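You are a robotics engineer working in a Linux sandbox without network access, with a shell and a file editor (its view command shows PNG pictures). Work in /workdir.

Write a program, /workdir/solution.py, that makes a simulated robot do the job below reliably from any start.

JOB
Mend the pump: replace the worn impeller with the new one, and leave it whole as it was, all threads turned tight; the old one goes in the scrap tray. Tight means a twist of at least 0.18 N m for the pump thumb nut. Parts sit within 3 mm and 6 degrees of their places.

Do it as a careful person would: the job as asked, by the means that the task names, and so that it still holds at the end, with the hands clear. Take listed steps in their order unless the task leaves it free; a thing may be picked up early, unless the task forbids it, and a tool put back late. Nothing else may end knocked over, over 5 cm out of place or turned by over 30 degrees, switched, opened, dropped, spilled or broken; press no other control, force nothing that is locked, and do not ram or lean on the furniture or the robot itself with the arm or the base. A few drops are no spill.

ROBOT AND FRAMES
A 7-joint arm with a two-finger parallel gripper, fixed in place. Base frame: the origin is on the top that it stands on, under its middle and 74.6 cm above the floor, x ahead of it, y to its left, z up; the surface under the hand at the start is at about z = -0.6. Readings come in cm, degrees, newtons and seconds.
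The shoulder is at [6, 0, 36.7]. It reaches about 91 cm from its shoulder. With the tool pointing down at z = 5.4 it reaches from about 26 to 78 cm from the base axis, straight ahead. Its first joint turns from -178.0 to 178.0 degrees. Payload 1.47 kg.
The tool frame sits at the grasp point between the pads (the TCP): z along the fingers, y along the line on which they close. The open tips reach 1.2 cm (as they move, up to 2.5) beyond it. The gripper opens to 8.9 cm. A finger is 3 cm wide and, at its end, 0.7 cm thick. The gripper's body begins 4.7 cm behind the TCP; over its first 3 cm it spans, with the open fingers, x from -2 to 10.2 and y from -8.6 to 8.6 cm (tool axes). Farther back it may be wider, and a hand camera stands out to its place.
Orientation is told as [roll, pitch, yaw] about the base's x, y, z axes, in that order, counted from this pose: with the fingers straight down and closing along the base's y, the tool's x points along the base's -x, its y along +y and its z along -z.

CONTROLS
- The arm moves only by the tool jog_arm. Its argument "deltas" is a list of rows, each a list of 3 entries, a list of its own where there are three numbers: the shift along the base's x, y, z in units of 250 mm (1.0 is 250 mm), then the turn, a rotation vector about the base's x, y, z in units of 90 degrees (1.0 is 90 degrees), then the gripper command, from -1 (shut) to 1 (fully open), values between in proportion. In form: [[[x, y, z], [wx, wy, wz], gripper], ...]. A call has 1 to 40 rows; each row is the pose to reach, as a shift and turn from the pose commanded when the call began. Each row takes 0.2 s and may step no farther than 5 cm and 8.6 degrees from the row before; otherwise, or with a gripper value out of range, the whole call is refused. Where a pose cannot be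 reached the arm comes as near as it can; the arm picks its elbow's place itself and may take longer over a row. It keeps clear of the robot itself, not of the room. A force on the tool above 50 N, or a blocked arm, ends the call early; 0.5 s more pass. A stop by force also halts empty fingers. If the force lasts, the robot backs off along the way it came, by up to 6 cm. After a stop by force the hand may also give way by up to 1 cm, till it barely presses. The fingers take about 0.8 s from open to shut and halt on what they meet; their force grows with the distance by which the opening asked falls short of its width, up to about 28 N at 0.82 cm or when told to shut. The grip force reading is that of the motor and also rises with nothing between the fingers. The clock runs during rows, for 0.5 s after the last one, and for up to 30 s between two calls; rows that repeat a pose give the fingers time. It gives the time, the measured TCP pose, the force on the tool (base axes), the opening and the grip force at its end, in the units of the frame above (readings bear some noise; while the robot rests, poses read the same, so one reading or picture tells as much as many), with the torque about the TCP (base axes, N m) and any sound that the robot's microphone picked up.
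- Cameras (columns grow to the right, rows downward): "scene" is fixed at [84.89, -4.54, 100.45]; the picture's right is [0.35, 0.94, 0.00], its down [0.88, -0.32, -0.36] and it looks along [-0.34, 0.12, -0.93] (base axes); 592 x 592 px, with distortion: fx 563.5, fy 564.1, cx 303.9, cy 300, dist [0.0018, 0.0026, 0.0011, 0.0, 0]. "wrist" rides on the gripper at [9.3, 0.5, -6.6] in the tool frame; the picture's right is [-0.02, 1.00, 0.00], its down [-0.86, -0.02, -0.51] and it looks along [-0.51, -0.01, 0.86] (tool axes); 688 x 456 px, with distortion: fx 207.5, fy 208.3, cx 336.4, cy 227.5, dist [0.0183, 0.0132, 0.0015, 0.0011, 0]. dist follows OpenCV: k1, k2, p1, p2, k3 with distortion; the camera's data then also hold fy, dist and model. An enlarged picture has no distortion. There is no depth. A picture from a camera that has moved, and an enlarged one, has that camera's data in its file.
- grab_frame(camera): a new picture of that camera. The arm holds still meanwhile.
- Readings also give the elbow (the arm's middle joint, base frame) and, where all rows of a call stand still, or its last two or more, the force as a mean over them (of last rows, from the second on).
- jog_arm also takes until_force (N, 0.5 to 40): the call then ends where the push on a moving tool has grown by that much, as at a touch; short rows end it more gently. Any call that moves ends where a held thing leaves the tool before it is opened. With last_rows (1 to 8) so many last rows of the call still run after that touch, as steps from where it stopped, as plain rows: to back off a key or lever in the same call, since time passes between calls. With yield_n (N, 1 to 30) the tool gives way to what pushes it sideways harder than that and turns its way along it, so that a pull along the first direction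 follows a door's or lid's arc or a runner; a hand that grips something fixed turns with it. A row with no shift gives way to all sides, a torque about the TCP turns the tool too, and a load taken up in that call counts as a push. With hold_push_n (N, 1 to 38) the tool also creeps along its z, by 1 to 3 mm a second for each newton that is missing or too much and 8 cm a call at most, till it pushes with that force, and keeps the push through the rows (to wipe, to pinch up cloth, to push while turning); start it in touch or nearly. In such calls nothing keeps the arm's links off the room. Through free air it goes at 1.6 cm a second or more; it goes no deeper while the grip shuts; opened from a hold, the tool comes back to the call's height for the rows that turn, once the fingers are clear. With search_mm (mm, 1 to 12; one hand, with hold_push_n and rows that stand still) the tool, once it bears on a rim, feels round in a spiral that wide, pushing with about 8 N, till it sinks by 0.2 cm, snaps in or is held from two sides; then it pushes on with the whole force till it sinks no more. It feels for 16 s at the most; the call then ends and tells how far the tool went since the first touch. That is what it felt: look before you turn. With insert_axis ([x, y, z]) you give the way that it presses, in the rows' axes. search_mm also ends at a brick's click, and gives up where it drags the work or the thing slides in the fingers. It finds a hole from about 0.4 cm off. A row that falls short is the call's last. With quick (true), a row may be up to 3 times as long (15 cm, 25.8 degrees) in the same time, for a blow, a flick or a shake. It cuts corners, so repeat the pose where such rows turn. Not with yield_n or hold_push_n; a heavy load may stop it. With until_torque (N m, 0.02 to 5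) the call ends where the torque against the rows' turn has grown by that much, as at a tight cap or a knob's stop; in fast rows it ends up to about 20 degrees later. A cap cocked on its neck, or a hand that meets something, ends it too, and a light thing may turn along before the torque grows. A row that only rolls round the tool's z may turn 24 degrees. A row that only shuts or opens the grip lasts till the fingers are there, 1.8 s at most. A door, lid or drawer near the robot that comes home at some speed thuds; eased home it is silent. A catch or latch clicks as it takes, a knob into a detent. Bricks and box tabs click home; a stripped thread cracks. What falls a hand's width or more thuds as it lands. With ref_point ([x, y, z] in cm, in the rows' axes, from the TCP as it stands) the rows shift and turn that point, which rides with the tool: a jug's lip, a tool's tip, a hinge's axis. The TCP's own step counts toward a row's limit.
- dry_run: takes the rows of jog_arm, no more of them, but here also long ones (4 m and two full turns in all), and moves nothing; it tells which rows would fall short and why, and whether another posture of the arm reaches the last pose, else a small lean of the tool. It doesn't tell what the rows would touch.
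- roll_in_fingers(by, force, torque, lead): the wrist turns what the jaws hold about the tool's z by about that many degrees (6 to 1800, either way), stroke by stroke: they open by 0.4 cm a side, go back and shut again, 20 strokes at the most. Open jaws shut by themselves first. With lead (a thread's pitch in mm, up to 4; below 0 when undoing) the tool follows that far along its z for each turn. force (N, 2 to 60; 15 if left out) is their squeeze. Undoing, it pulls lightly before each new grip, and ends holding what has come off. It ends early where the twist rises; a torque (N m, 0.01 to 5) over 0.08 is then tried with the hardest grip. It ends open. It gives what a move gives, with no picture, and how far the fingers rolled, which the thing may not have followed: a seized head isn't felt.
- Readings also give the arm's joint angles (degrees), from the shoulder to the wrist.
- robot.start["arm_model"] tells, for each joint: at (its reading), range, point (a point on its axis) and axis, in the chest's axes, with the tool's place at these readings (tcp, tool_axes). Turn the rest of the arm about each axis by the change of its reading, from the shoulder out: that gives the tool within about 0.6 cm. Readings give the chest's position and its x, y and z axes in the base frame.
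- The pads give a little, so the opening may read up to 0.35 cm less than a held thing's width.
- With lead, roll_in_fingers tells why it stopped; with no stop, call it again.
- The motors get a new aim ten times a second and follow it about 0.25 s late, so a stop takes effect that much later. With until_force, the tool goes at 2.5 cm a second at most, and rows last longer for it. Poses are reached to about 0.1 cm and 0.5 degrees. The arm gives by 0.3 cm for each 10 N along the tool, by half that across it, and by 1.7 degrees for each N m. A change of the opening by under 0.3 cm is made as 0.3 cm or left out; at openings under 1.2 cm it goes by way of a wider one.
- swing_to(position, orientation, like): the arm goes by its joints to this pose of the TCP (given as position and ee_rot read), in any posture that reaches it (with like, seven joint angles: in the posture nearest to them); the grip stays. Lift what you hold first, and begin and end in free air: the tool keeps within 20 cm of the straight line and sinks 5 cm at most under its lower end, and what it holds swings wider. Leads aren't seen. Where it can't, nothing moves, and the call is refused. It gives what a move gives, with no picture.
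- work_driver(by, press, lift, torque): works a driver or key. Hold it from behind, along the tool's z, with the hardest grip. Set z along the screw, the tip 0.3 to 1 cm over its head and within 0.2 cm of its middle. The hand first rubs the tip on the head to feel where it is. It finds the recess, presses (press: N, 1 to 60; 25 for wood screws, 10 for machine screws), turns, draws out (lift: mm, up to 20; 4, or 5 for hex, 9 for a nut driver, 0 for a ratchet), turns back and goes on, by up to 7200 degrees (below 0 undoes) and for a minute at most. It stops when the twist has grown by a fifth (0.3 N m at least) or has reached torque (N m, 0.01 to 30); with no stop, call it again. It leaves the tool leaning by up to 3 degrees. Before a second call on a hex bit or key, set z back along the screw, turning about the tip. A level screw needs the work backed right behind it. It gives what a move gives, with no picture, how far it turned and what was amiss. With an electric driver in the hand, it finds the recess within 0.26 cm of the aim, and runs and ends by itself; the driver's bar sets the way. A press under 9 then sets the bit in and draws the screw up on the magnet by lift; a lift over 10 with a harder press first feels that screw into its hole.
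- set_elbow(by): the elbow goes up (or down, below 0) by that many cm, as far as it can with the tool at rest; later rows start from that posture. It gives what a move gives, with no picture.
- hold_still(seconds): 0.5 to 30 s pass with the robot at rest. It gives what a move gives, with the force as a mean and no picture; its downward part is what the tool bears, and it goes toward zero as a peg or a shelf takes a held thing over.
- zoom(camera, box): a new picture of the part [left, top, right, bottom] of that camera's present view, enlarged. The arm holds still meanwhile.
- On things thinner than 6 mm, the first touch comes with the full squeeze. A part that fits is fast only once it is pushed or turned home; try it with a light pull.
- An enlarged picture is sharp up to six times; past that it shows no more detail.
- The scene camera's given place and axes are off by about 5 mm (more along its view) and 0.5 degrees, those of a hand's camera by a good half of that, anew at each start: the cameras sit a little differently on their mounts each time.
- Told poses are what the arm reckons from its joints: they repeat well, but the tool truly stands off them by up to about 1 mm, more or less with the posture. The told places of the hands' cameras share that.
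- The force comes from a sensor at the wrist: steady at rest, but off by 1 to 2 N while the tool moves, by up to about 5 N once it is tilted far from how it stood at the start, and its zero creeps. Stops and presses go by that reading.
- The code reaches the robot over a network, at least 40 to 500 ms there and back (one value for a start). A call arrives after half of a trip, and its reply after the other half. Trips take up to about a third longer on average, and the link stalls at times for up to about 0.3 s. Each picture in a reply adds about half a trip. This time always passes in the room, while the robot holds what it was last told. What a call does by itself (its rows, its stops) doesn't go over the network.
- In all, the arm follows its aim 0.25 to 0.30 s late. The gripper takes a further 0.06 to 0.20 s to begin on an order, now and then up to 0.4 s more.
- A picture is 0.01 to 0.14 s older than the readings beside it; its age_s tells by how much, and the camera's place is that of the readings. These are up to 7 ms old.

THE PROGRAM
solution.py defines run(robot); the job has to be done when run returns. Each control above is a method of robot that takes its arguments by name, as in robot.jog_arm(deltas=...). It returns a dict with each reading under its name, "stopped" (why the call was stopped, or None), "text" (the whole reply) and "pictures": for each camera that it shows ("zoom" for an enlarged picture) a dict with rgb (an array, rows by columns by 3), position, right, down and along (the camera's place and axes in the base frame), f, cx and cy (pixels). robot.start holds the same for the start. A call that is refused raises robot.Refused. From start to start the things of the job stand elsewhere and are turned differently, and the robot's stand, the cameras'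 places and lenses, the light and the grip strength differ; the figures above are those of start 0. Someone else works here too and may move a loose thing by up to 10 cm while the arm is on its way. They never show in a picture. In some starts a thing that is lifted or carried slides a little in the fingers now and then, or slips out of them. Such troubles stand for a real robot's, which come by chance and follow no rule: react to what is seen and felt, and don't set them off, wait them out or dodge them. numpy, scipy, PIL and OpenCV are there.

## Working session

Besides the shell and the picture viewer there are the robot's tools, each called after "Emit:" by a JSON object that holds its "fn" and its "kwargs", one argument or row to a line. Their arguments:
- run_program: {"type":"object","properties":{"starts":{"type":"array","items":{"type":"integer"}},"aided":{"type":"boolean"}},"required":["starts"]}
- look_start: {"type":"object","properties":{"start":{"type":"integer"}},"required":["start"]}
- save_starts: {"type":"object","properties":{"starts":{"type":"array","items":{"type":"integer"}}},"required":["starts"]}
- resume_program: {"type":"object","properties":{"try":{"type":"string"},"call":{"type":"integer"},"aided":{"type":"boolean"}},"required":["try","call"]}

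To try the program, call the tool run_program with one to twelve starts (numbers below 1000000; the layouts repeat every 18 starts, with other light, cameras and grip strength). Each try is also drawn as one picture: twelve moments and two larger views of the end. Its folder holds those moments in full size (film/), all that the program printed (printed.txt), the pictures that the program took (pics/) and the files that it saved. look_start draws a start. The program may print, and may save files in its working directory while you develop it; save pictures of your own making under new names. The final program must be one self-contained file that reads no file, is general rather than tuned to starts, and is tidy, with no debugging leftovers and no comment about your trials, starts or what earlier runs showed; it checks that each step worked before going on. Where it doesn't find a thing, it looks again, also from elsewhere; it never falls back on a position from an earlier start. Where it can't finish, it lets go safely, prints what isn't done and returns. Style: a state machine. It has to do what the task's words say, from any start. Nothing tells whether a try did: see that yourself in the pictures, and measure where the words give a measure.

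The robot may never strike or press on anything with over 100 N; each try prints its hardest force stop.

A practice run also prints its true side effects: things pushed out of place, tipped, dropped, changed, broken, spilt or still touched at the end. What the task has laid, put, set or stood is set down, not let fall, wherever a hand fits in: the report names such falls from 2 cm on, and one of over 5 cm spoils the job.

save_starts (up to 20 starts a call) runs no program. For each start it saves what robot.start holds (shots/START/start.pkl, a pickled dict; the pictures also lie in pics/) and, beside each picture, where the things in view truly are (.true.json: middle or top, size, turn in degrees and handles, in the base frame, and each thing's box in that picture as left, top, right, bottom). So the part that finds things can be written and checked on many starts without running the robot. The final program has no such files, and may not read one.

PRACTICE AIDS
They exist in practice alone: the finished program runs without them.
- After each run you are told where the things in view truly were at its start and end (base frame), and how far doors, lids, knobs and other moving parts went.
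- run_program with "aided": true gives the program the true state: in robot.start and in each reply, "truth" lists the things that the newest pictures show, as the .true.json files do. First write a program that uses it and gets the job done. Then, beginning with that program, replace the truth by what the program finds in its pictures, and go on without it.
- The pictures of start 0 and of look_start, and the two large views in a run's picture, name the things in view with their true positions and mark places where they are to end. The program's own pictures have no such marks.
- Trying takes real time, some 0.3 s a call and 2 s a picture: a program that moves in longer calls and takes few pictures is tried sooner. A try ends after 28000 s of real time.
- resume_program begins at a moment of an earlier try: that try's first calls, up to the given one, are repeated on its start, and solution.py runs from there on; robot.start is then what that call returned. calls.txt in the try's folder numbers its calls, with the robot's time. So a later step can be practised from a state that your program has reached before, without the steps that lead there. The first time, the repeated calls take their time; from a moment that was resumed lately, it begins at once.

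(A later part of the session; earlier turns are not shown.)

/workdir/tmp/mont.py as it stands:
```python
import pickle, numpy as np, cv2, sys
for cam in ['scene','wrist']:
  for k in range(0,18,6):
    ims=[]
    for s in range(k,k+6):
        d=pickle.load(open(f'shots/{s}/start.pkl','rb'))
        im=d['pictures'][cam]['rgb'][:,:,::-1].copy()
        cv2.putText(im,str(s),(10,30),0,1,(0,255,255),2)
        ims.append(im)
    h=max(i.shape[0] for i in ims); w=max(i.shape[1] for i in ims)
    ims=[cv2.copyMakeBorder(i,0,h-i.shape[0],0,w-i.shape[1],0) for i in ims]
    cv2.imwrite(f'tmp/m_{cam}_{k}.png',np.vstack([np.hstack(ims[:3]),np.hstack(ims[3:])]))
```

View /workdir/tmp/a.png

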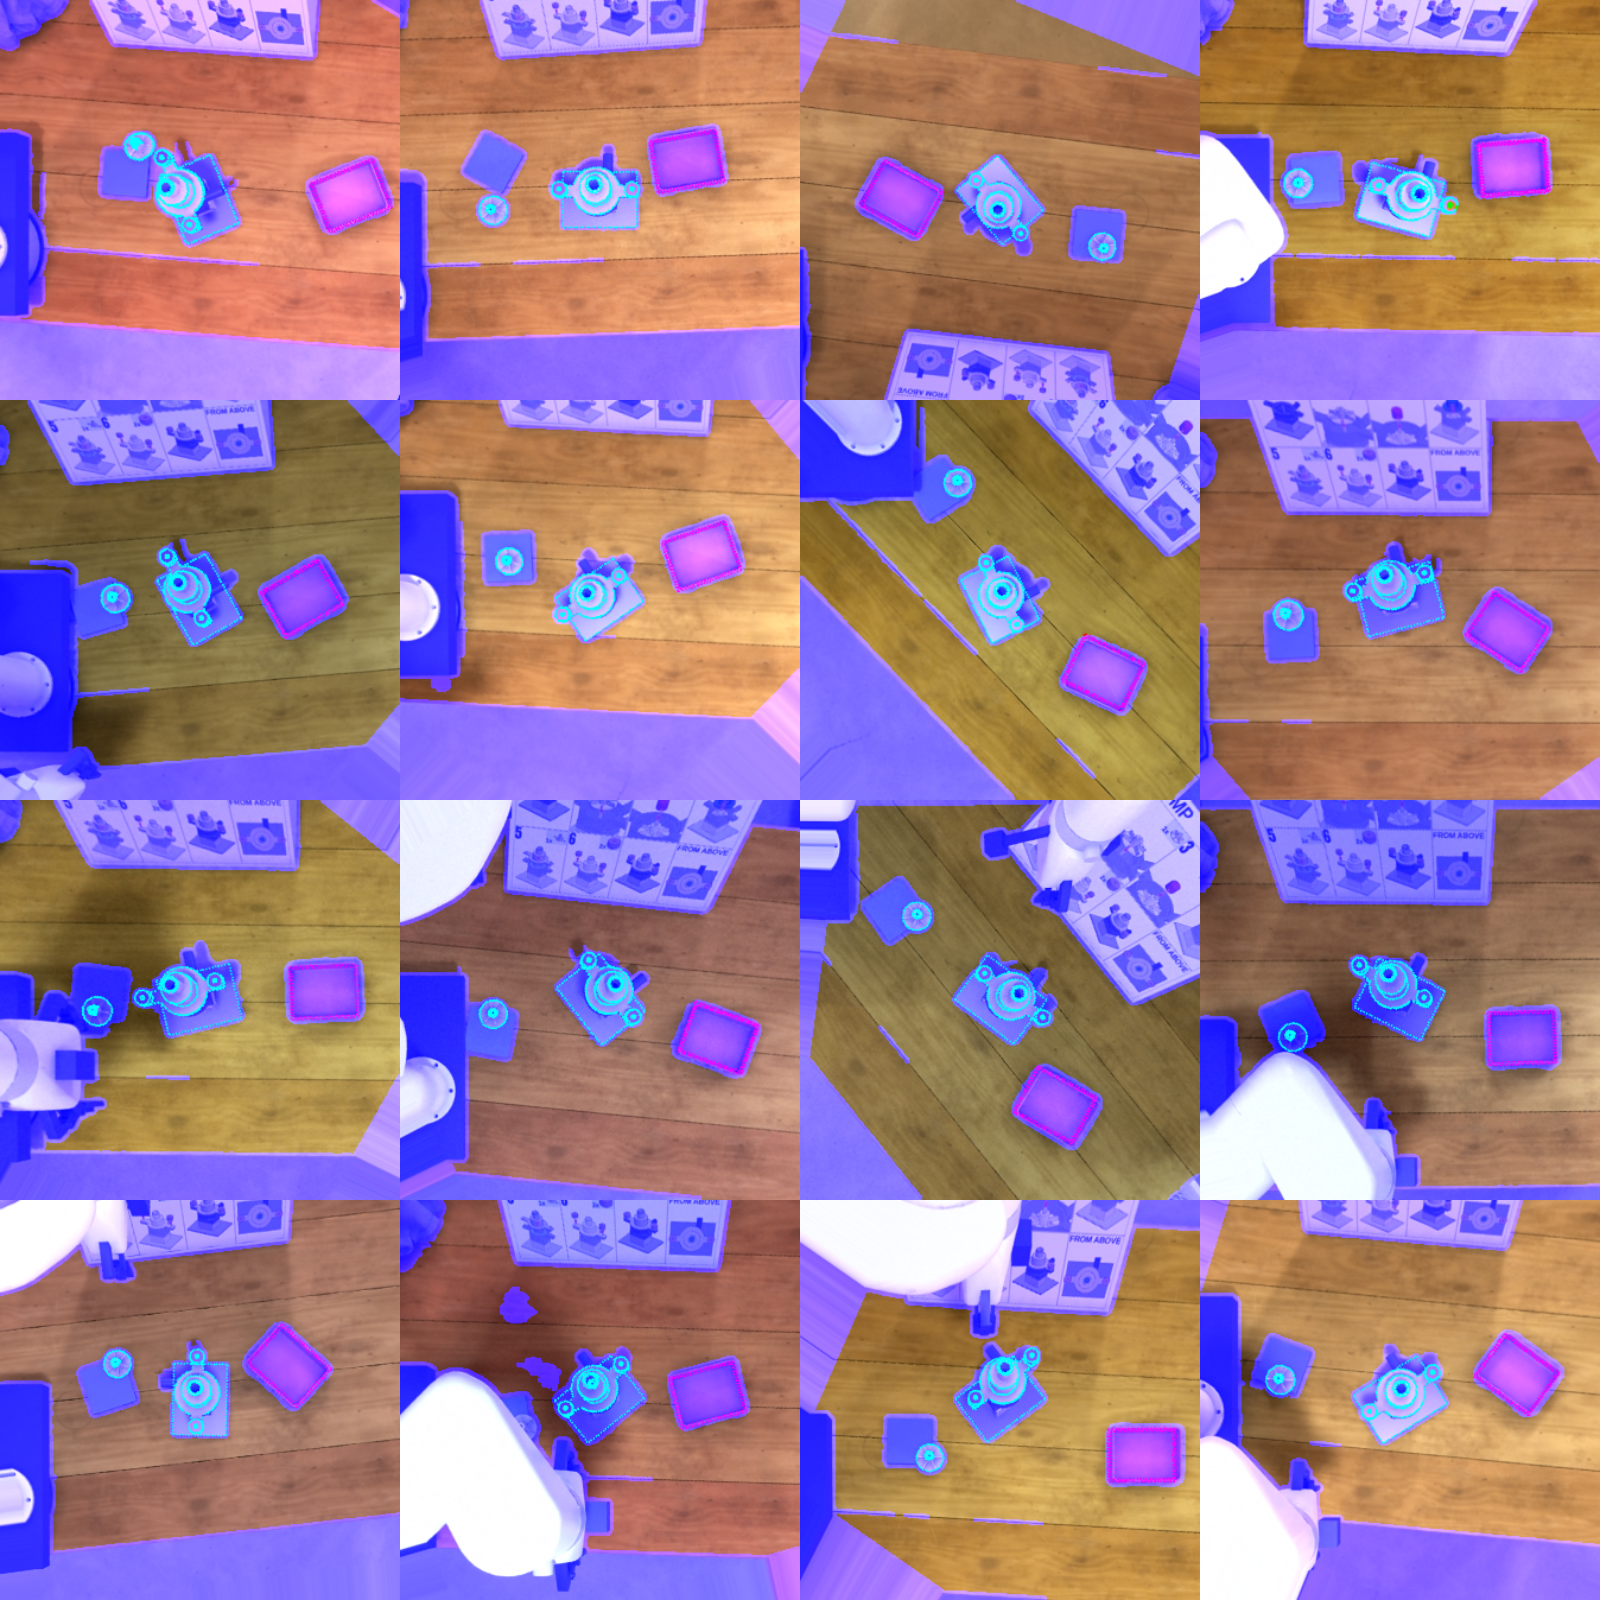

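```bash
cd /workdir && cat src/00_head.py src/05_shapes.py && cat dev/build.py
```

```text
"""Replaces the worn impeller of the drain pump.

Things are found by fitting their outlines to the edges in the pictures. The class Job is the
state machine. Lengths are in cm, angles in degrees, forces in N and torques in N m.
"""
import itertools
from types import SimpleNamespace

import cv2
import numpy as np
from scipy.optimize import least_squares
from scipy.spatial.transform import Rotation

SEEN = 0.42           # the share of a thing's edges that a picture has to show
PIXEL_MIDDLE = 0.5
# Nominal measures. The size factor that the pump's parts share is fitted from the pictures.
STUD_X, PIN_TOP, THREAD_PITCH = 6.72, 10.36, 0.1
IMPELLER_Z, CAP_Z, STRAINER_Z, RIM_Z, NUT_Z = 7.27, 9.40, 8.67, 9.16, 9.66
BOARD_HEIGHT, TRAY_FLOOR = 0.76, 0.4


def pin(x, radius, flat, low):
    return [Drum(radius, low, PIN_TOP - 0.2, x=x, edges="s"), Drum(flat, PIN_TOP - 0.2, PIN_TOP, x=x, edges="t")]


def placed(shape, x, z):
    return [solid.placed(x, z) for solid in shape.solids]


BODY = Shape(Slab(7.68, 5.75, 0.0, 0.6, edges="t"), Slab(3.2, 3.2, 0.6, 6.6, edges=""),
             Drum(4.42, 6.6, 7.1, edges=""), Drum(4.4, 7.1, STRAINER_Z, 3.9, edges=""),
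             Drum(3.93, 7.1, STRAINER_Z, 3.45, edges="th"), Drum(4.42, STRAINER_Z, RIM_Z, 3.93, edges="th"),
             *pin(0, 0.39, 0.24, 7.1), *pin(STUD_X, 0.29, 0.19, RIM_Z), *pin(-STUD_X, 0.29, 0.19, RIM_Z))
ROUND_IMPELLER = Shape(Drum(2.88, 0.0, 0.27, edges="t"), Drum(0.87, 0.27, 2.11, 0.415, edges="tsh"))
IMPELLER = Shape(*ROUND_IMPELLER.solids, *(Slab(2.75, 0.105, 0.27, 0.93, yaw=a, edges="t") for a in (0, 60, 120)))
CAP = Shape(Drum(0.96, 0.0, 1.45, edges="bs"), Drum(0.88, 1.45, 1.55, edges="r"))
STRAINER = Shape(Drum(3.8, 0.0, 0.29, edges="t"), Drum(2.18, 0.29, 3.1, edges="t"))
ROUND_COVER = Shape(Drum(4.43, 0.0, 0.4, edges="t"), Drum(2.78, 0.4, 3.33), Drum(1.39, 3.33, 6.03, 1.035, edges="th"))
COVER = Shape(*ROUND_COVER.solids, Slab(7.8, 1.06, 0.0, 0.4),
              *(Drum(0.38, 0.39, 0.43, x=x, edges="t") for x in (STUD_X, -STUD_X)))
NUT = Shape(Drum(1.32, 0.48, 1.73, 0.31))
TRAY = Shape(Slab(6.9, 5.4, 0.0, 2.9, wall=0.45, edges="t"))
SHUT_PUMP = Shape(*BODY.solids, *placed(COVER, 0, RIM_Z), *placed(NUT, STUD_X, NUT_Z), *placed(NUT, -STUD_X, NUT_Z))
# The nuts may sit short of tight, so they take no part in the calibration.
SHUT_PUMP_BUT_NUTS = Shape(*BODY.solids, *placed(COVER, 0, RIM_Z),
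                           *(Drum(1.4, NUT_Z, NUT_Z + 1.9, x=x, edges="") for x in (STUD_X, -STUD_X)))
import glob,sys
def source():
    s=''
    for f in sorted(glob.glob('/workdir/src/*.py')):
        if '05_' not in f: s+=open(f).read()
    return s.replace('#SHAPES\n',open('/workdir/src/05_shapes.py').read()+'\n')
if __name__=='__main__':
    s=source()
    for f in sys.argv[1:]: s+='\n\n'+open(f).read()
    open('/workdir/solution.py','w').write(s)
```

```bash
cd /workdir && cat src/10_vision.py
```

```text
# ---------------------------------------------------------------- geometry

UP = np.array([0.0, 0.0, 1.0])


def wrap(angle, period=360.0):
    return (angle + period / 2) % period - period / 2


def turn(vector):
    """Rotation matrix of a rotation vector in degrees."""
    return Rotation.from_rotvec(vector, degrees=True).as_matrix()


def heading(angle):
    return np.array([np.cos(np.radians(angle)), np.sin(np.radians(angle)), 0.0])


def at_height(point, z):
    return np.array([point[0], point[1], z], float)


def apart(a, b):
    """Distance as seen from above."""
    return np.linalg.norm(np.asarray(a)[..., :2] - np.asarray(b)[..., :2], axis=-1)


def unit(vectors):
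    return vectors / np.maximum(np.linalg.norm(vectors, axis=-1, keepdims=True), 1e-9)


class Pose:
    """Place, turn and size of a thing; score is the share of its edges that were seen."""

    def __init__(self, at, rot=np.eye(3), size=1.0, score=0.0):
        self.at, self.rot, self.size, self.score = np.array(at, float), rot, size, score

    def world(self, points):
        return self.at + self.size * np.asarray(points, float) @ self.rot.T

    def local(self, points):
        return (points - self.at) @ self.rot / self.size

    def carry(self, inner):
        """The pose of something that is given in this pose's frame."""
        return Pose(self.world(inner.at), self.rot @ inner.rot, self.size * inner.size)

    def relative(self, outer):
        return Pose(self.local(outer.at), self.rot.T @ outer.rot, outer.size / self.size)

    def shifted(self, shift):
        return Pose(self.at + shift, self.rot, self.size)

    @property
    def yaw(self):
        return np.degrees(np.arctan2(self.rot[1, 0], self.rot[0, 0]))

    @property
    def tilt(self):
        return np.degrees(np.arccos(np.clip(self.rot[2, 2], -1, 1)))


# ---------------------------------------------------------------- shapes

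class Drum:
    """An upright cylinder or tube. Its edges: t(op), b(ottom), s(ide), h(ole), r(ounded top)."""

    def __init__(self, radius, low, high, bore=0.0, x=0.0, edges="tbsh"):
        self.radius, self.low, self.high, self.bore = radius, low, high, bore
        self.x, self.edges = x, edges

    def covers(self, x, y):
        squared = (x - self.x) ** 2 + y ** 2
        return (squared < self.radius ** 2) & (squared >= self.bore ** 2)

    def outlines(self):
        for radius, sign in ((self.radius, 1), (self.bore, -1)):
            if radius and (sign > 0 or "h" in self.edges):
                angles = np.linspace(0, 360, int(14 + 12 * radius), endpoint=False)
                out = np.array([heading(a) for a in angles])
                yield radius * out + [self.x, 0, 0], sign * out

    def contours(self, eye):
        """The edges that depend on where the eye is, as points, outward normals and tangents."""
        middle = np.array([self.x, 0.0, 0.0])
        distance = apart(eye, middle)
        facing = np.degrees(np.arctan2(eye[1], eye[0] - self.x))
        graze = np.degrees(np.arccos(self.radius / max(distance, self.radius)))
        if "s" in self.edges and graze > 45:
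            heights = np.arange(self.low + 0.15, self.high - 0.05, 0.3)[:, None]
            for out in (heading(facing + graze), heading(facing - graze)):
                yield middle + self.radius * out + heights * UP, out + 0 * heights, UP + 0 * heights
        if "r" in self.edges:
            out = np.array([heading(facing + a) for a in np.linspace(graze, 360 - graze, 16)])
            yield middle + self.radius * out + self.high * UP, out, np.cross(UP, out)

    def placed(self, x, z):
        return Drum(self.radius, self.low + z, self.high + z, self.bore, self.x + x, self.edges)


class Slab:
    """A level plate, or with a wall thickness a frame."""

    def __init__(self, half_x, half_y, low, high, wall=None, yaw=0.0, edges="tb"):
        self.half, self.low, self.high = np.array([half_x, half_y]), low, high
        self.wall, self.yaw, self.edges = wall, yaw, edges

    def covers(self, x, y):
        cos, sin, _ = heading(self.yaw)
        depth = np.minimum(self.half[0] - abs(cos * x + sin * y), self.half[1] - abs(cos * y - sin * x))
        return (depth > 0) & (depth < (self.wall or np.inf))

    def outlines(self):
        for inset, sign in ((0, 1), (self.wall, -1))[:2 if self.wall else 1]:
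            half = self.half - inset
            for side in range(4):
                out, along = heading(self.yaw + 90 * side), heading(self.yaw + 90 * side + 90)
                length = half[1 - side % 2] - 0.3
                steps = np.linspace(-length, length, int(2 + 3 * length) * int(length > 0))[:, None]
                yield half[side % 2] * out + steps * along, sign * out + 0 * steps

    def contours(self, eye):
        return ()

    def placed(self, x, z):
        return Slab(*self.half, self.low + z, self.high + z, self.wall, self.yaw, self.edges)


class Shape:
    """A union of drums and slabs that knows which of its edges an eye can see."""

    RAY_STEPS = np.concatenate([np.geomspace(0.05, 1, 10), np.arange(1.25, 12, 0.3)])

    def __init__(self, *solids):
        self.solids = solids
        self.height = max(solid.high for solid in solids)
        rims = []
        for solid in solids:
            for name, z, inward in (("t", solid.high, -UP), ("b", solid.low, UP)):
                for points, out in solid.outlines() if name in solid.edges else ():
                    points = points + z * UP
                    bare = ~self.contains(points + 0.02 * (out + inward))
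                    rims.append((points[bare], out[bare], np.cross(UP, out[bare])))
        self.rims = rims
        self.radius = apart(np.concatenate([rim[0] for rim in rims]), (0, 0)).max()

    def contains(self, points):
        x, y, z = np.moveaxis(points, -1, 0)
        return np.any([s.covers(x, y) & (z > s.low) & (z < s.high) for s in self.solids], axis=0)

    def edges(self, pose, view):
        """Points and tangents, in the base frame, of the edges that the view shows."""
        eye = pose.local(view.origin)
        contours = [contour for solid in self.solids for contour in solid.contours(eye)]
        points, out, tangents = (np.concatenate(part) for part in zip(*self.rims, *contours))
        rays = (points + 0.02 * out)[:, None] + unit(eye - points)[:, None] * self.RAY_STEPS[:, None]
        seen = ~self.contains(rays).any(axis=1) & ~view.hides(pose.world(points))
        return pose.world(points[seen]), tangents[seen] @ pose.rot.T


#SHAPES

# ---------------------------------------------------------------- vision

class View:
    """A picture with its camera. mount corrects the camera: a shift and a turn in its own axes."""

    def __init__(self, picture, mount=np.zeros(6), tool=None, opening=0.0):
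        self.focal = np.array([picture["f"], picture.get("fy", picture["f"])], float)
        self.centre = np.array([picture["cx"], picture["cy"]], float) - PIXEL_MIDDLE
        rgb = np.ascontiguousarray(picture["rgb"])
        if picture.get("dist") is not None:
            matrix = np.diag([*self.focal, 1.0])
            matrix[:2, 2] = self.centre
            rgb = cv2.undistort(rgb, matrix, np.array(picture["dist"], float))
        self.rgb = rgb.astype(np.float32)
        self.tone = cv2.GaussianBlur(np.log(self.rgb + 25), (0, 0), 0.8)
        self.extent = np.array(rgb.shape[1::-1])
        self.told = (np.array(picture["position"], float),
                     np.array([picture[k] for k in ("right", "down", "along")], float))
        self.tool, self.opening, self.load = tool, opening, []
        self.correct(mount)

    def correct(self, mount):
        origin, axes = self.told
        self.mount = mount
        self.origin, self.axes = origin + mount[:3] @ axes, turn(mount[3:]) @ axes

    def project(self, points):
        seen = (points - self.origin) @ self.axes.T
        return self.centre + self.focal * seen[..., :2] / np.maximum(seen[..., 2:], 0.5)

    def pixels_per_cm(self, point):
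        return self.focal[0] / max((point - self.origin) @ self.axes[2], 3.0)

    def shows(self, pixels, margin=3):
        return ((pixels > margin) & (pixels < self.extent - 1 - margin)).all(axis=-1)

    def hides(self, points):
        """Which points lie behind the fingers, or behind the part that they hold."""
        hidden = np.zeros(len(points), bool)
        if self.tool is not None:
            rays = points - self.origin
            ranges = np.minimum(np.arange(7, 16, 0.2), np.linalg.norm(rays, axis=1)[:, None] - 0.05)
            rays = self.origin + unit(rays)[:, None] * ranges[..., None]
            x, y, z = np.moveaxis(self.tool.local(rays), -1, 0)
            back, out = tip_length(self.opening) + 0.1 - z, abs(y) - self.opening / 2
            hidden = ((back > 0) & (abs(x) < 1.7) & (out > -0.06) & (out < 0.9 + 0.45 * back)).any(axis=1)
            for shape, pose in self.load:
                hidden |= shape.contains(pose.local(rays) * [0.96, 0.96, 1]).any(axis=1)
        return hidden

    def colour(self, points):
        pixels = self.project(points)
        return np.median(sample(self.rgb, pixels[None])[0], axis=0) + 4


def sample(image, pixels):
    pixels = pixels.astype(np.float32)
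    return cv2.remap(image, pixels[..., 0], pixels[..., 1], cv2.INTER_LINEAR,
                     borderMode=cv2.BORDER_REPLICATE)


def level_grid(middle, reach, step):
    ticks = step * np.arange(-int(reach / step), int(reach / step) + 1)
    x, y = np.meshgrid(ticks, ticks)
    return middle + np.dstack([x, y, 0 * x])


def edge_field(view, grid, step):
    """Edge directions (doubled angle) of the picture as laid on a level grid, whatever their contrast."""
    pixels = view.project(grid)
    blur = 0.4 * step * view.pixels_per_cm(grid[len(grid) // 2, len(grid) // 2])
    plan = cv2.GaussianBlur(sample(cv2.GaussianBlur(view.tone, (0, 0), blur), pixels), (0, 0), 0.6)
    slope = (cv2.Scharr(plan, -1, 1, 0) + 1j * cv2.Scharr(plan, -1, 0, 1)) / 32
    power = (abs(slope) ** 2).mean(axis=2)
    floor = 0.5 * cv2.GaussianBlur(power, (0, 0), 2.5) + 0.012 ** 2
    return ((slope ** 2).mean(axis=2) / (power + floor) * view.shows(pixels)).astype(np.complex64)


def search(view, shape, guesses, reach, step, count=1):
    """Slides each guessed pose sideways by up to reach and gives the best separate matches."""
    middle = guesses[0].world(UP * shape.height / 2)
    above = view.origin[2] - middle[2]
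    cells = int(reach / step)
    tiles = int(np.ceil(reach / max(0.14 * above, 2.0)))
    half = int(np.ceil((cells + 0.5) / tiles - 0.5))
    grid = level_grid(middle, reach + 1.3 * shape.radius + 0.6 * shape.height + 1, step)
    field, span = edge_field(view, grid, step), len(grid)

    def on_plan(points):
        rays = points - view.origin
        flat = view.origin[:2] + rays[:, :2] * above / np.maximum(-rays[:, 2:], 1.0)
        return (flat - middle[:2]) / step + span // 2

    found = []
    offsets = (np.arange(tiles) - (tiles - 1) / 2) * (2 * half + 1) * step
    for guess, dx, dy in itertools.product(guesses, offsets, offsets):
        pose = guess.shifted([dx, dy, 0])
        points, tangents = shape.edges(pose, view)
        spots = on_plan(points)
        along = unit(on_plan(points + 0.05 * tangents) - spots)
        total = np.zeros((2 * half + 1,) * 2, np.complex64)
        for (u, v), weight in zip(np.rint(spots).astype(int), -(along @ [1, -1j]) ** 2):
            if half <= min(u, v) and max(u, v) < span - half:
                total += field[v - half:v + half + 1, u - half:u + half + 1] * np.complex64(weight)
        scores = total.real / max(len(points), 20)
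        for _ in range(min(count, 2)):
            v, u = np.unravel_index(scores.argmax(), scores.shape)
            found.append(pose.shifted([(u - half) * step, (v - half) * step, 0]))
            found[-1].score = float(scores[v, u])
            cv2.circle(scores, (int(u), int(v)), int(1.5 / step), -1.0, -1)
    best = []
    for pose in sorted(found, key=lambda p: -p.score):
        if len(best) < count and all(apart(pose.at, other.at) > 1.5 for other in best):
            best.append(pose)
    return best


def match_edges(view, shape, pose, window):
    """Pairs the shape's edge points with edges of the picture that lie within window (cm)."""
    points, tangents = shape.edges(pose, view)
    inside = view.shows(view.project(points), 6)
    points, tangents = points[inside], tangents[inside]
    if not len(points):
        return None
    pixels = view.project(points)
    along = unit(view.project(points + 0.05 * tangents) - pixels)
    across = along[:, ::-1] * [1, -1]
    density = view.pixels_per_cm(points.mean(axis=0))
    width = max(window * density, 1.8)
    offsets = np.arange(-np.ceil(width) - 2, np.ceil(width) + 2.1, 0.5)
    line = pixels[:, None] + across[:, None] * offsets[:, None]
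    spread = np.clip(0.035 * density, 0.5, 2.5)
    behind, here, ahead = (sample(view.tone, line + k * spread * along[:, None]) for k in (-1, 0, 1))
    profile = (behind + here + ahead) / 3
    slope = np.sqrt(((profile[:, 4:] - profile[:, :-4]) ** 2).mean(axis=2)) / 2
    skew = np.sqrt(((ahead - behind)[:, 3:-3] ** 2).mean(axis=2)) / (2 * spread)
    left, mid, right, offsets = slope[:, :-2], slope[:, 1:-1], slope[:, 2:], offsets[3:-3]
    peak = (mid >= left) & (mid > right) & (mid > 0.014) & (skew < 0.5 * mid + 0.004)
    merit = peak * np.sqrt(np.minimum(mid, 0.1)) * np.exp(-(offsets / width) ** 2)
    pick = np.arange(len(points)), merit.argmax(axis=1)
    bend = np.minimum(left[pick] - 2 * mid[pick] + right[pick], -1e-6)
    shift = offsets[pick[1]] + 0.25 * (left[pick] - right[pick]) / bend
    good = merit[pick] > 0
    return SimpleNamespace(
        view=view, points=pose.local(points[good]), across=across[good], tried=len(points),
        pixels=(pixels + shift[:, None] * across)[good], noise=max(0.5, 0.014 * density),
        weight=np.sqrt(np.minimum(mid[pick][good] / 0.05, 1)))


def misfit(match, pose):
    error = match.view.project(pose.world(match.points)) - match.pixels
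    return (error * match.across).sum(axis=1) / match.noise


def slack(xy=0.0, z=0.0, tilt=0.0, yaw=0.0, size=0.0, mount=(0.0, 0.0)):
    """How far each unknown of a fit is expected to be off; zero holds it fixed."""
    return np.array([xy, xy, z, tilt, tilt, yaw, size] + [mount[0]] * 3 + [mount[1]] * 3)


def solve(matches, shape, guess, freedom, start=None):
    """Least squares on matched edges. Gives the pose and the values of the unknowns."""
    free = freedom > 0
    pivot = UP * shape.height / 2

    def apply(values):
        change = np.zeros(len(freedom))
        change[free] = values * freedom[free]
        for match in matches if free[7] else ():
            match.view.correct(change[7:])
        rot, size = turn(change[3:6]) @ guess.rot, guess.size * (1 + change[6])
        return Pose(guess.world(pivot) + change[:3] - size * rot @ pivot, rot, size)

    def residuals(values):
        pose = apply(values)
        errors = np.concatenate([misfit(match, pose) for match in matches])
        softened = np.sign(errors) * 2 * np.sqrt(np.log1p(errors ** 2 / 4))
        return np.concatenate([softened * np.concatenate([m.weight for m in matches]), values])

    values = least_squares(residuals, np.zeros(free.sum()) if start is None else start,
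                           method="lm", max_nfev=300, xtol=1e-4, ftol=1e-5).x
    return apply(values), values


def refine(views, shape, guess, freedom, windows=(0.2, 0.1, 0.05)):
    """Fits the shape to the edges of the pictures, in ever narrower windows."""
    pose, values = guess, None
    for window in windows:
        matches = [m for m in (match_edges(view, shape, pose, window) for view in views) if m]
        if sum(len(m.points) for m in matches) < 8:
            return guess.shifted(0)
        pose, values = solve(matches, shape, guess, freedom, values)
    hits = sum((m.weight * (abs(misfit(m, pose)) < 2)).sum() for m in matches)
    pose.score = hits / max(sum(m.tried for m in matches), 16 * len(views))
    return pose


def spot(view, shape, guesses, reach, freedom, count=1):
    """Search and fit in one: the matches within reach of the guesses, the best first."""
    step = max(0.07, reach / 150, 1 / view.pixels_per_cm(guesses[0].at))
    fits = []
    for rough in search(view, shape, guesses, reach, step, count):
        fit = refine([view], shape, rough, freedom, (max(0.15, 1.5 * step), 0.1, 0.05))
        fit.score = (fit.score + min(1.3 * rough.score, 1)) / 2 if count > 1 else fit.score
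        fits.append(fit)
    return sorted(fits, key=lambda pose: -pose.score)


def spun(pose, angles):
    """The pose turned about the vertical by each of the angles."""
    return [Pose(pose.at, turn(UP * angle) @ pose.rot, pose.size) for angle in angles]


def calibrate(views, guess):
    """Finds the shut pump's pose and size together with the error of the hand camera's mount."""
    matches = []
    guesses = [pose.shifted(UP * z) for pose in spun(guess, (-2, 0, 2)) for z in (-1.6, -0.8, 0, 0.8, 1.6)]
    for view in views:
        rough = search(view, SHUT_PUMP, guesses, 2.0, 0.1)[0]
        pose = refine([view], SHUT_PUMP, rough, slack(xy=0.5, z=1, tilt=0.5, yaw=3), (0.3, 0.2, 0.1, 0.05))
        if pose.score > SEEN:
            matches.append(match_edges(view, SHUT_PUMP, pose, 0.05))
            matches[-1].noise *= 5
    if len(matches) < len(views):
        return guess.shifted(0), views[0].mount
    freedom = slack(xy=2, z=0.4, yaw=3, size=0.05, mount=(0.3, 0.4))
    pose, _ = solve(matches, SHUT_PUMP, guess, freedom)
    pose = refine(views, SHUT_PUMP_BUT_NUTS, pose, freedom, (0.1, 0.05, 0.04))
    return pose, views[0].mount


class TableMap:
    """How far each place around the pump is from anything that is not bare table top."""

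    STEP, REACH = 0.25, 42

    def __init__(self, view, pump):
        self.middle = pump.at
        grid = level_grid(pump.at, self.REACH, self.STEP)
        pixels = view.project(grid)
        plan = sample(cv2.medianBlur(view.rgb.astype(np.uint8), 5), pixels)
        tone = cv2.GaussianBlur(np.log(plan.astype(np.float32) + 12), (0, 0), 1.0)
        hue = np.diff(tone, axis=2) * [1.5, 1.0]
        distance = apart(grid, pump.at)
        around = (distance > 11) & (distance < 22) & view.shows(pixels)
        strange = np.linalg.norm(hue - np.median(hue[around], axis=0), axis=2) > 0.3
        steps = np.sqrt(sum(np.gradient(np.dstack([0.4 * tone, hue]), axis=k) ** 2 for k in (0, 1)).sum(axis=2))
        taken = (strange | (steps > 0.06) | ~view.shows(pixels)).astype(np.uint8)
        _, patches, sizes, _ = cv2.connectedComponentsWithStats(taken)
        taken[sizes[patches, cv2.CC_STAT_AREA] < 40] = 0
        _, regions = cv2.connectedComponents(1 - cv2.dilate(taken, np.ones((3, 3), np.uint8)))
        share = np.bincount(regions[around], minlength=regions.max() + 1) / around.sum()
        bare = (regions > 0) & (share[regions] > 0.08)
        self.distances = cv2.distanceTransform(bare.astype(np.uint8), cv2.DIST_L2, 5) * self.STEP

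    def room(self, points):
        cells = (np.atleast_2d(points)[:, :2] - self.middle[:2] + self.REACH) / self.STEP
        return sample(self.distances, cells[None])[0]
```

```bash
cd /workdir && cat dev/base.py dev/lab.py dev/mont.py; ls dev runs tmp; cat tmp/t4.py
```

```text
import numpy as np, cv2, pickle
from scipy.spatial.transform import Rotation as Rot
R0=np.diag([-1.,1.,-1.])
def rot_of(r): return Rot.from_euler('xyz',r['ee_rot'],degrees=True)
class Arm:
    def __init__(s,robot):
        s.r=robot; s.last=robot.start; s.g=(-1.0 if robot.start['grip_force']>5 else s.cmd(robot.start['gripper_width'])); s.n=0
        s.truth={}
        s.note(robot.start)
    def note(s,r):
        if 'position' in r: s.last=r
        if r.get('truth'):
            s.rawtruth=r['truth']
        return r
    @property
    def p(s): return np.array(s.last['position'],float)
    @property
    def yaw(s): return s.last['ee_rot'][2]
    def show(s,tag,r=None):
        r=r or s.last
        log(tag,r['time'],'p',r['position'],'r',r['ee_rot'],'F',r.get('mean force',r['wrist_force']),'T',r['ft_torque'],'w',r['gripper_width'],r['grip_force'],[l[:110] for l in r['text'].split('\n') if not any(l.startswith(k) for k in ('time','position','ee_rot','wrist_force:','ft_torque','gripper_width','grip_force','joint','elbow','chest','mean f'))])
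    def cmd(s,w): return float(np.clip(w/8.9*2-1,-1,1))
    def go(s,p=None,yaw=None,rpy=None,w=None,step=4.0,hold=0,**kw):
        if w is not None: s.g=s.cmd(w)
        d=np.zeros(3) if p is None else np.array(p,float)-s.p
        if rpy is None: rpy=[0,0,s.yaw if yaw is None else yaw]
        rv=(Rot.from_euler('xyz',rpy,degrees=True)*rot_of(s.last).inv()).as_rotvec(degrees=True)
        n=int(max(1,np.ceil(np.linalg.norm(d)/step),np.ceil(np.linalg.norm(rv)/8)))
        n=min(n,40-hold)
        rows=[[list(d*i/n/25),list(rv*i/n/90),s.g] for i in list(range(1,n+1))+[n]*hold]
        return s.note(s.r.jog_arm(deltas=rows,**kw))
    def rel(s,d,turn=0,n=None,hold=0,**kw):
        d=np.array(d,float); rv=np.array([0,0,turn],float)
        n=n or int(max(1,np.ceil(np.linalg.norm(d)/4),np.ceil(abs(turn)/8)))
        rows=[[list(d*i/n/25),list(rv*i/n/90),s.g] for i in list(range(1,n+1))+[n]*hold]
        return s.note(s.r.jog_arm(deltas=rows,**kw))
    def grip(s,w):
        s.g=s.cmd(w)
        return s.note(s.r.jog_arm(deltas=[[[0,0,0],[0,0,0],s.g]]*2))
    def save(s,tag,r):
        pickle.dump(r,open(f'{tag}.pkl','wb'))
    def snap(s,cam,tag=None):
        r=s.note(s.r.grab_frame(camera=cam))
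        if tag: s.save(tag,r)
        return r['pictures'][cam]
    def zoom_at(s,cam,P,rad,tag=None,pic=None):
        pic=pic or s.snap(cam)
        u,v=project(pic,P); d=(np.array(P)-pic['position'])@pic['along']
        h=rad*pic['f']/d
        H,W=pic['rgb'].shape[:2]
        box=[int(max(0,u-h)),int(max(0,v-h)),int(min(W,u+h)),int(min(H,v+h))]
        r=s.note(s.r.zoom(camera=cam,box=box))
        if tag: s.save(tag,r)
        return r['pictures']['zoom']
def project(pic,P):
    q=np.array(P,float)-pic['position']
    z=q@pic['along']
    return pic['cx']+pic['f']*(q@pic['right'])/z, pic['cy']+pic.get('fy',pic['f'])*(q@pic['down'])/z
def things(r,name):
    t=r['truth']
    if isinstance(t,dict): t=t['things']
    return [x for x in t if x['name']==name]
def tip(w): return 1.2+np.sqrt(5.5**2-(w/2-0.9)**2)-4.204
def azim(p): return np.degrees(np.arctan2(p[1],p[0]-6))
def wrap(a): return (a+180)%360-180
def home(a,p,yaw):
    a.go([a.p[0],a.p[1],40])
    az=azim(p)
    return a.note(a.r.swing_to(position=[float(x) for x in p],orientation=[0,0,float(wrap(yaw))],like=[az,-10,0,120,0,65,float(wrap(az-180-yaw))]))

def log(*a):
    with open('log.txt','a') as f: print(*a,file=f)
def Z(dz,turn,g): return [[0,0,dz/25],[0,0,turn/90],g]
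def tr(robot,name,cam='wrist'):
    return things(robot.grab_frame(camera=cam),name)
def settle(a,p,yaw,n=3,tag=None):
    for i in range(n):
        a.go(p,yaw=yaw)
        if tag: log(tag,i,np.round(a.p-p,2),a.last['ee_rot'])
        if np.abs(a.p-p).max()<0.025: break
def wrist_pose(a):
    s=a.r.start; w=a.mount
    R=rot_of(a.last).as_matrix()@w['R'].T
    pic=dict(w['pic']); pic['position']=a.p+R@(w['pic']['position']-w['p'])
    for k in ('right','down','along'): pic[k]=R@w['pic'][k]
    return pic
def mount(a):
    pic=a.snap('wrist'); a.mount=dict(pic=pic,p=a.p,R=rot_of(a.last).as_matrix())
def orbit(a,P,top,rad,tag,hs=(5,5,13,13),ys=(-135,45,135,-45)):
    out=[]
    for h,y in zip(hs,ys):
        yaw=azim(P)+180+y
        cur=wrap(a.yaw-azim(P)-180)
        d=np.array([P[0],P[1],top+h])-a.p
        a.rel(d,y-cur,hold=1)
        out.append((a.zoom_at('wrist',P,rad,pic=wrist_pose(a)),{k:a.last[k] for k in ('position','ee_rot','gripper_width')}))
    pickle.dump((out,a.rawtruth),open(tag+'.pkl','wb'))
import sys,pickle,glob,json,time
sys.path.insert(0,'/workdir/dev')
import build
exec(build.source(),globals())
if 'tip_length' not in globals():
    def tip_length(w): return 1.2+np.sqrt(5.5**2-(w/2-0.9)**2)-4.204
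np.set_printoptions(precision=3,suppress=True,linewidth=170)
def toolpose(r): return Pose(r['position'],Rotation.from_euler('xyz',r['ee_rot'],degrees=True).as_matrix()@np.diag([-1.,1,-1]))
def load_orbit(f,mount=np.zeros(6)):
    out,truth=pickle.load(open(f,'rb'))
    return [View(p,mount,toolpose(r),r['gripper_width']) for p,r in out],truth
def thing(truth,name): return [t for t in truth if t['name']==name][0]
def draw(view,items,crop=None,size=None):
    im=np.ascontiguousarray(view.rgb[:,:,::-1].astype('u1')); k=1; o=np.zeros(2)
    px=[view.project(sh.edges(p,view)[0]) for sh,p in items]
    if crop and len(px[0]):
        c=(px[0].min(0)+px[0].max(0))/2; h=max((px[0].max(0)-px[0].min(0)).max()/2*crop,10); k=size/(2*h); o=c-h
        im=cv2.warpAffine(im,np.array([[k,0,-k*o[0]],[0,k,-k*o[1]]]),(size,size),flags=cv2.INTER_CUBIC)
    for q,col in zip(px,[(0,255,0),(0,0,255),(255,255,0),(255,0,255)]*9):
        for u,v in (q-o)*k: cv2.circle(im,(int(round(u)),int(round(v))),1,col,-1)
    return im
def sheet(ims,cols,out='/workdir/tmp/a.png'):
    h=max(i.shape[0] for i in ims); w=max(i.shape[1] for i in ims)
    ims=[cv2.copyMakeBorder(i,0,h-i.shape[0],0,w-i.shape[1],0) for i in ims]
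    while len(ims)%cols: ims.append(np.zeros_like(ims[0]))
    cv2.imwrite(out,np.vstack([np.hstack(ims[i:i+cols]) for i in range(0,len(ims),cols)]))
def dims(cases,shape,window=0.1):
    """per rim: least-squares (outward, up) correction over cases=[(views,pose)]"""
    for pts,out,_ in shape.rims:
        if not len(pts): continue
        A=[];b=[]
        for views,pose in cases:
            for v in views:
                key=(id(v),id(shape),window,tuple(pose.at))
                if key not in _c: _c[key]=match_edges(v,shape,pose,window)
                m=_c[key]
                if not m: continue
                d=np.linalg.norm(m.points[:,None]-pts,axis=2); sel=d.min(1)<1e-4
                if not sel.any(): continue
                P=m.points[sel]; o=out[d.argmin(1)[sel]]
                f=lambda Q:((v.project(pose.world(Q))-m.pixels[sel])*m.across[sel]).sum(1)/m.noise
                e=f(P); A.append(np.c_[(f(P+.01*o)-e)/.01,(f(P+.01*UP)-e)/.01]); b.append(e)
        if not A: continue
        A=np.vstack(A); b=np.concatenate(b)
        best=min((least_squares(lambda x:np.r_[A@x+b,x*2],x0,loss='cauchy') for x0 in ([0,0],[window/2,0],[-window/2,0],[0,window],[0,-window])),key=lambda r:r.cost)
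        e=A@best.x+b
        print('rim p0',pts[0],'n',out[0][:2],'N',len(b),'d_out,d_z',best.x,'inl %.2f'%(abs(e)<1.5).mean())
_c={}
def load_pic(f):
    p=json.load(open(f[:-4]+'.json')); p['rgb']=cv2.imread(f)[:,:,::-1]; return p
import sys,cv2,numpy as np
# mont.py out cols size files...
out=sys.argv[1]; cols=int(sys.argv[2]); S=int(sys.argv[3]); ims=[]
for f in sys.argv[4:]:
    im=cv2.imread(f); k=S/max(im.shape[:2]); im=cv2.resize(im,None,fx=k,fy=k,interpolation=cv2.INTER_AREA if k<1 else cv2.INTER_CUBIC)
    p=f.split('/')
    cv2.putText(im,(p[1][:14]+' ' if len(p)>3 else '')+p[-1][:-4],(4,14),0,0.45,(0,255,255),1); ims.append(im)
h=max(i.shape[0] for i in ims); w=max(i.shape[1] for i in ims)
ims=[cv2.copyMakeBorder(i,0,h-i.shape[0],0,w-i.shape[1],0) for i in ims]
while len(ims)%cols: ims.append(np.zeros_like(ims[0]))
cv2.imwrite(out,np.vstack([np.hstack(ims[i:i+cols]) for i in range(0,len(ims),cols)]))
dev:
base.py
build.py
e1.py
e2.py
e3.py
e4.py
e5.py
e6.py
e7.py
lab.py
mont.py

runs:
002_start12
003_start12
004_start12
005_start7
006_start2
006_start7
007_start7
008_start7
009_start0
009_start1
009_start10
009_start15
009_start3
009_start4
009_start6
009_start9

tmp:
a.png
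m7.pkl
m_scene_0.png
m_scene_12.png
m_scene_6.png
m_wrist_0.png
m_wrist_12.png
m_wrist_6.png
mont.py
rect.py
t1.py
t2.py
t3.py
t4.py
exec(open('/workdir/dev/lab.py').read())
ims=[]
for s in (0,1,3,4,6,9,10,15,2,5,8,13,16,17,11,12):
    f=f'runs/009_start{s}/survey.pkl'
    r=pickle.load(open(f if glob.glob(f) else f'shots/{s}/start.pkl','rb')); v=View(r['pictures']['scene'])
    mid=v.origin-v.axes[2]*(v.origin[2]+.5)/v.axes[2][2]
    t=time.time()
    cs=spot(v,ROUND_COVER,[Pose(mid+UP*RIM_Z)],45,slack(.5,size=.03),4)
    ps=[spot(v,SHUT_PUMP,spun(c.shifted(-UP*RIM_Z*c.size),range(0,180,4)),1.0,slack(.5,yaw=3,size=.03))[0] for c in cs]
    p=max(ps,key=lambda p:p.score); t1=time.time()
    ts=spot(v,TRAY,spun(Pose(mid),range(0,180,8)),50,slack(.5,yaw=4),4); t2=time.time()
    im=spot(v,ROUND_IMPELLER,[Pose(mid+UP*.76,size=p.size)],45,slack(.5,tilt=5),4); t3=time.time()
    f=lambda L:[round(float(x.score),2) for x in L]
    col=lambda p,r,z:np.round(-np.diff(np.log(v.colour(p.world([r*heading(a)+UP*z for a in range(0,360,25)])))),2)
    print(s,'cover',f(cs),'pump',f(ps),'tray',f(ts),col(ts[0],4,.4),'imp',f(im),col(im[0],2,.3),'t %.1f %.1f %.1f'%(t1-t,t2-t1,t3-t2))
    m=TableMap(v,p); g=level_grid(p.at,42,.25)
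    I=sample(draw(v,[(SHUT_PUMP,p),(TRAY,ts[0]),(ROUND_IMPELLER,im[0])]),v.project(g)); I[m.distances==0,0]=255
    ims.append(cv2.resize(I[::-1],(400,400)))
sheet(ims,4)
```

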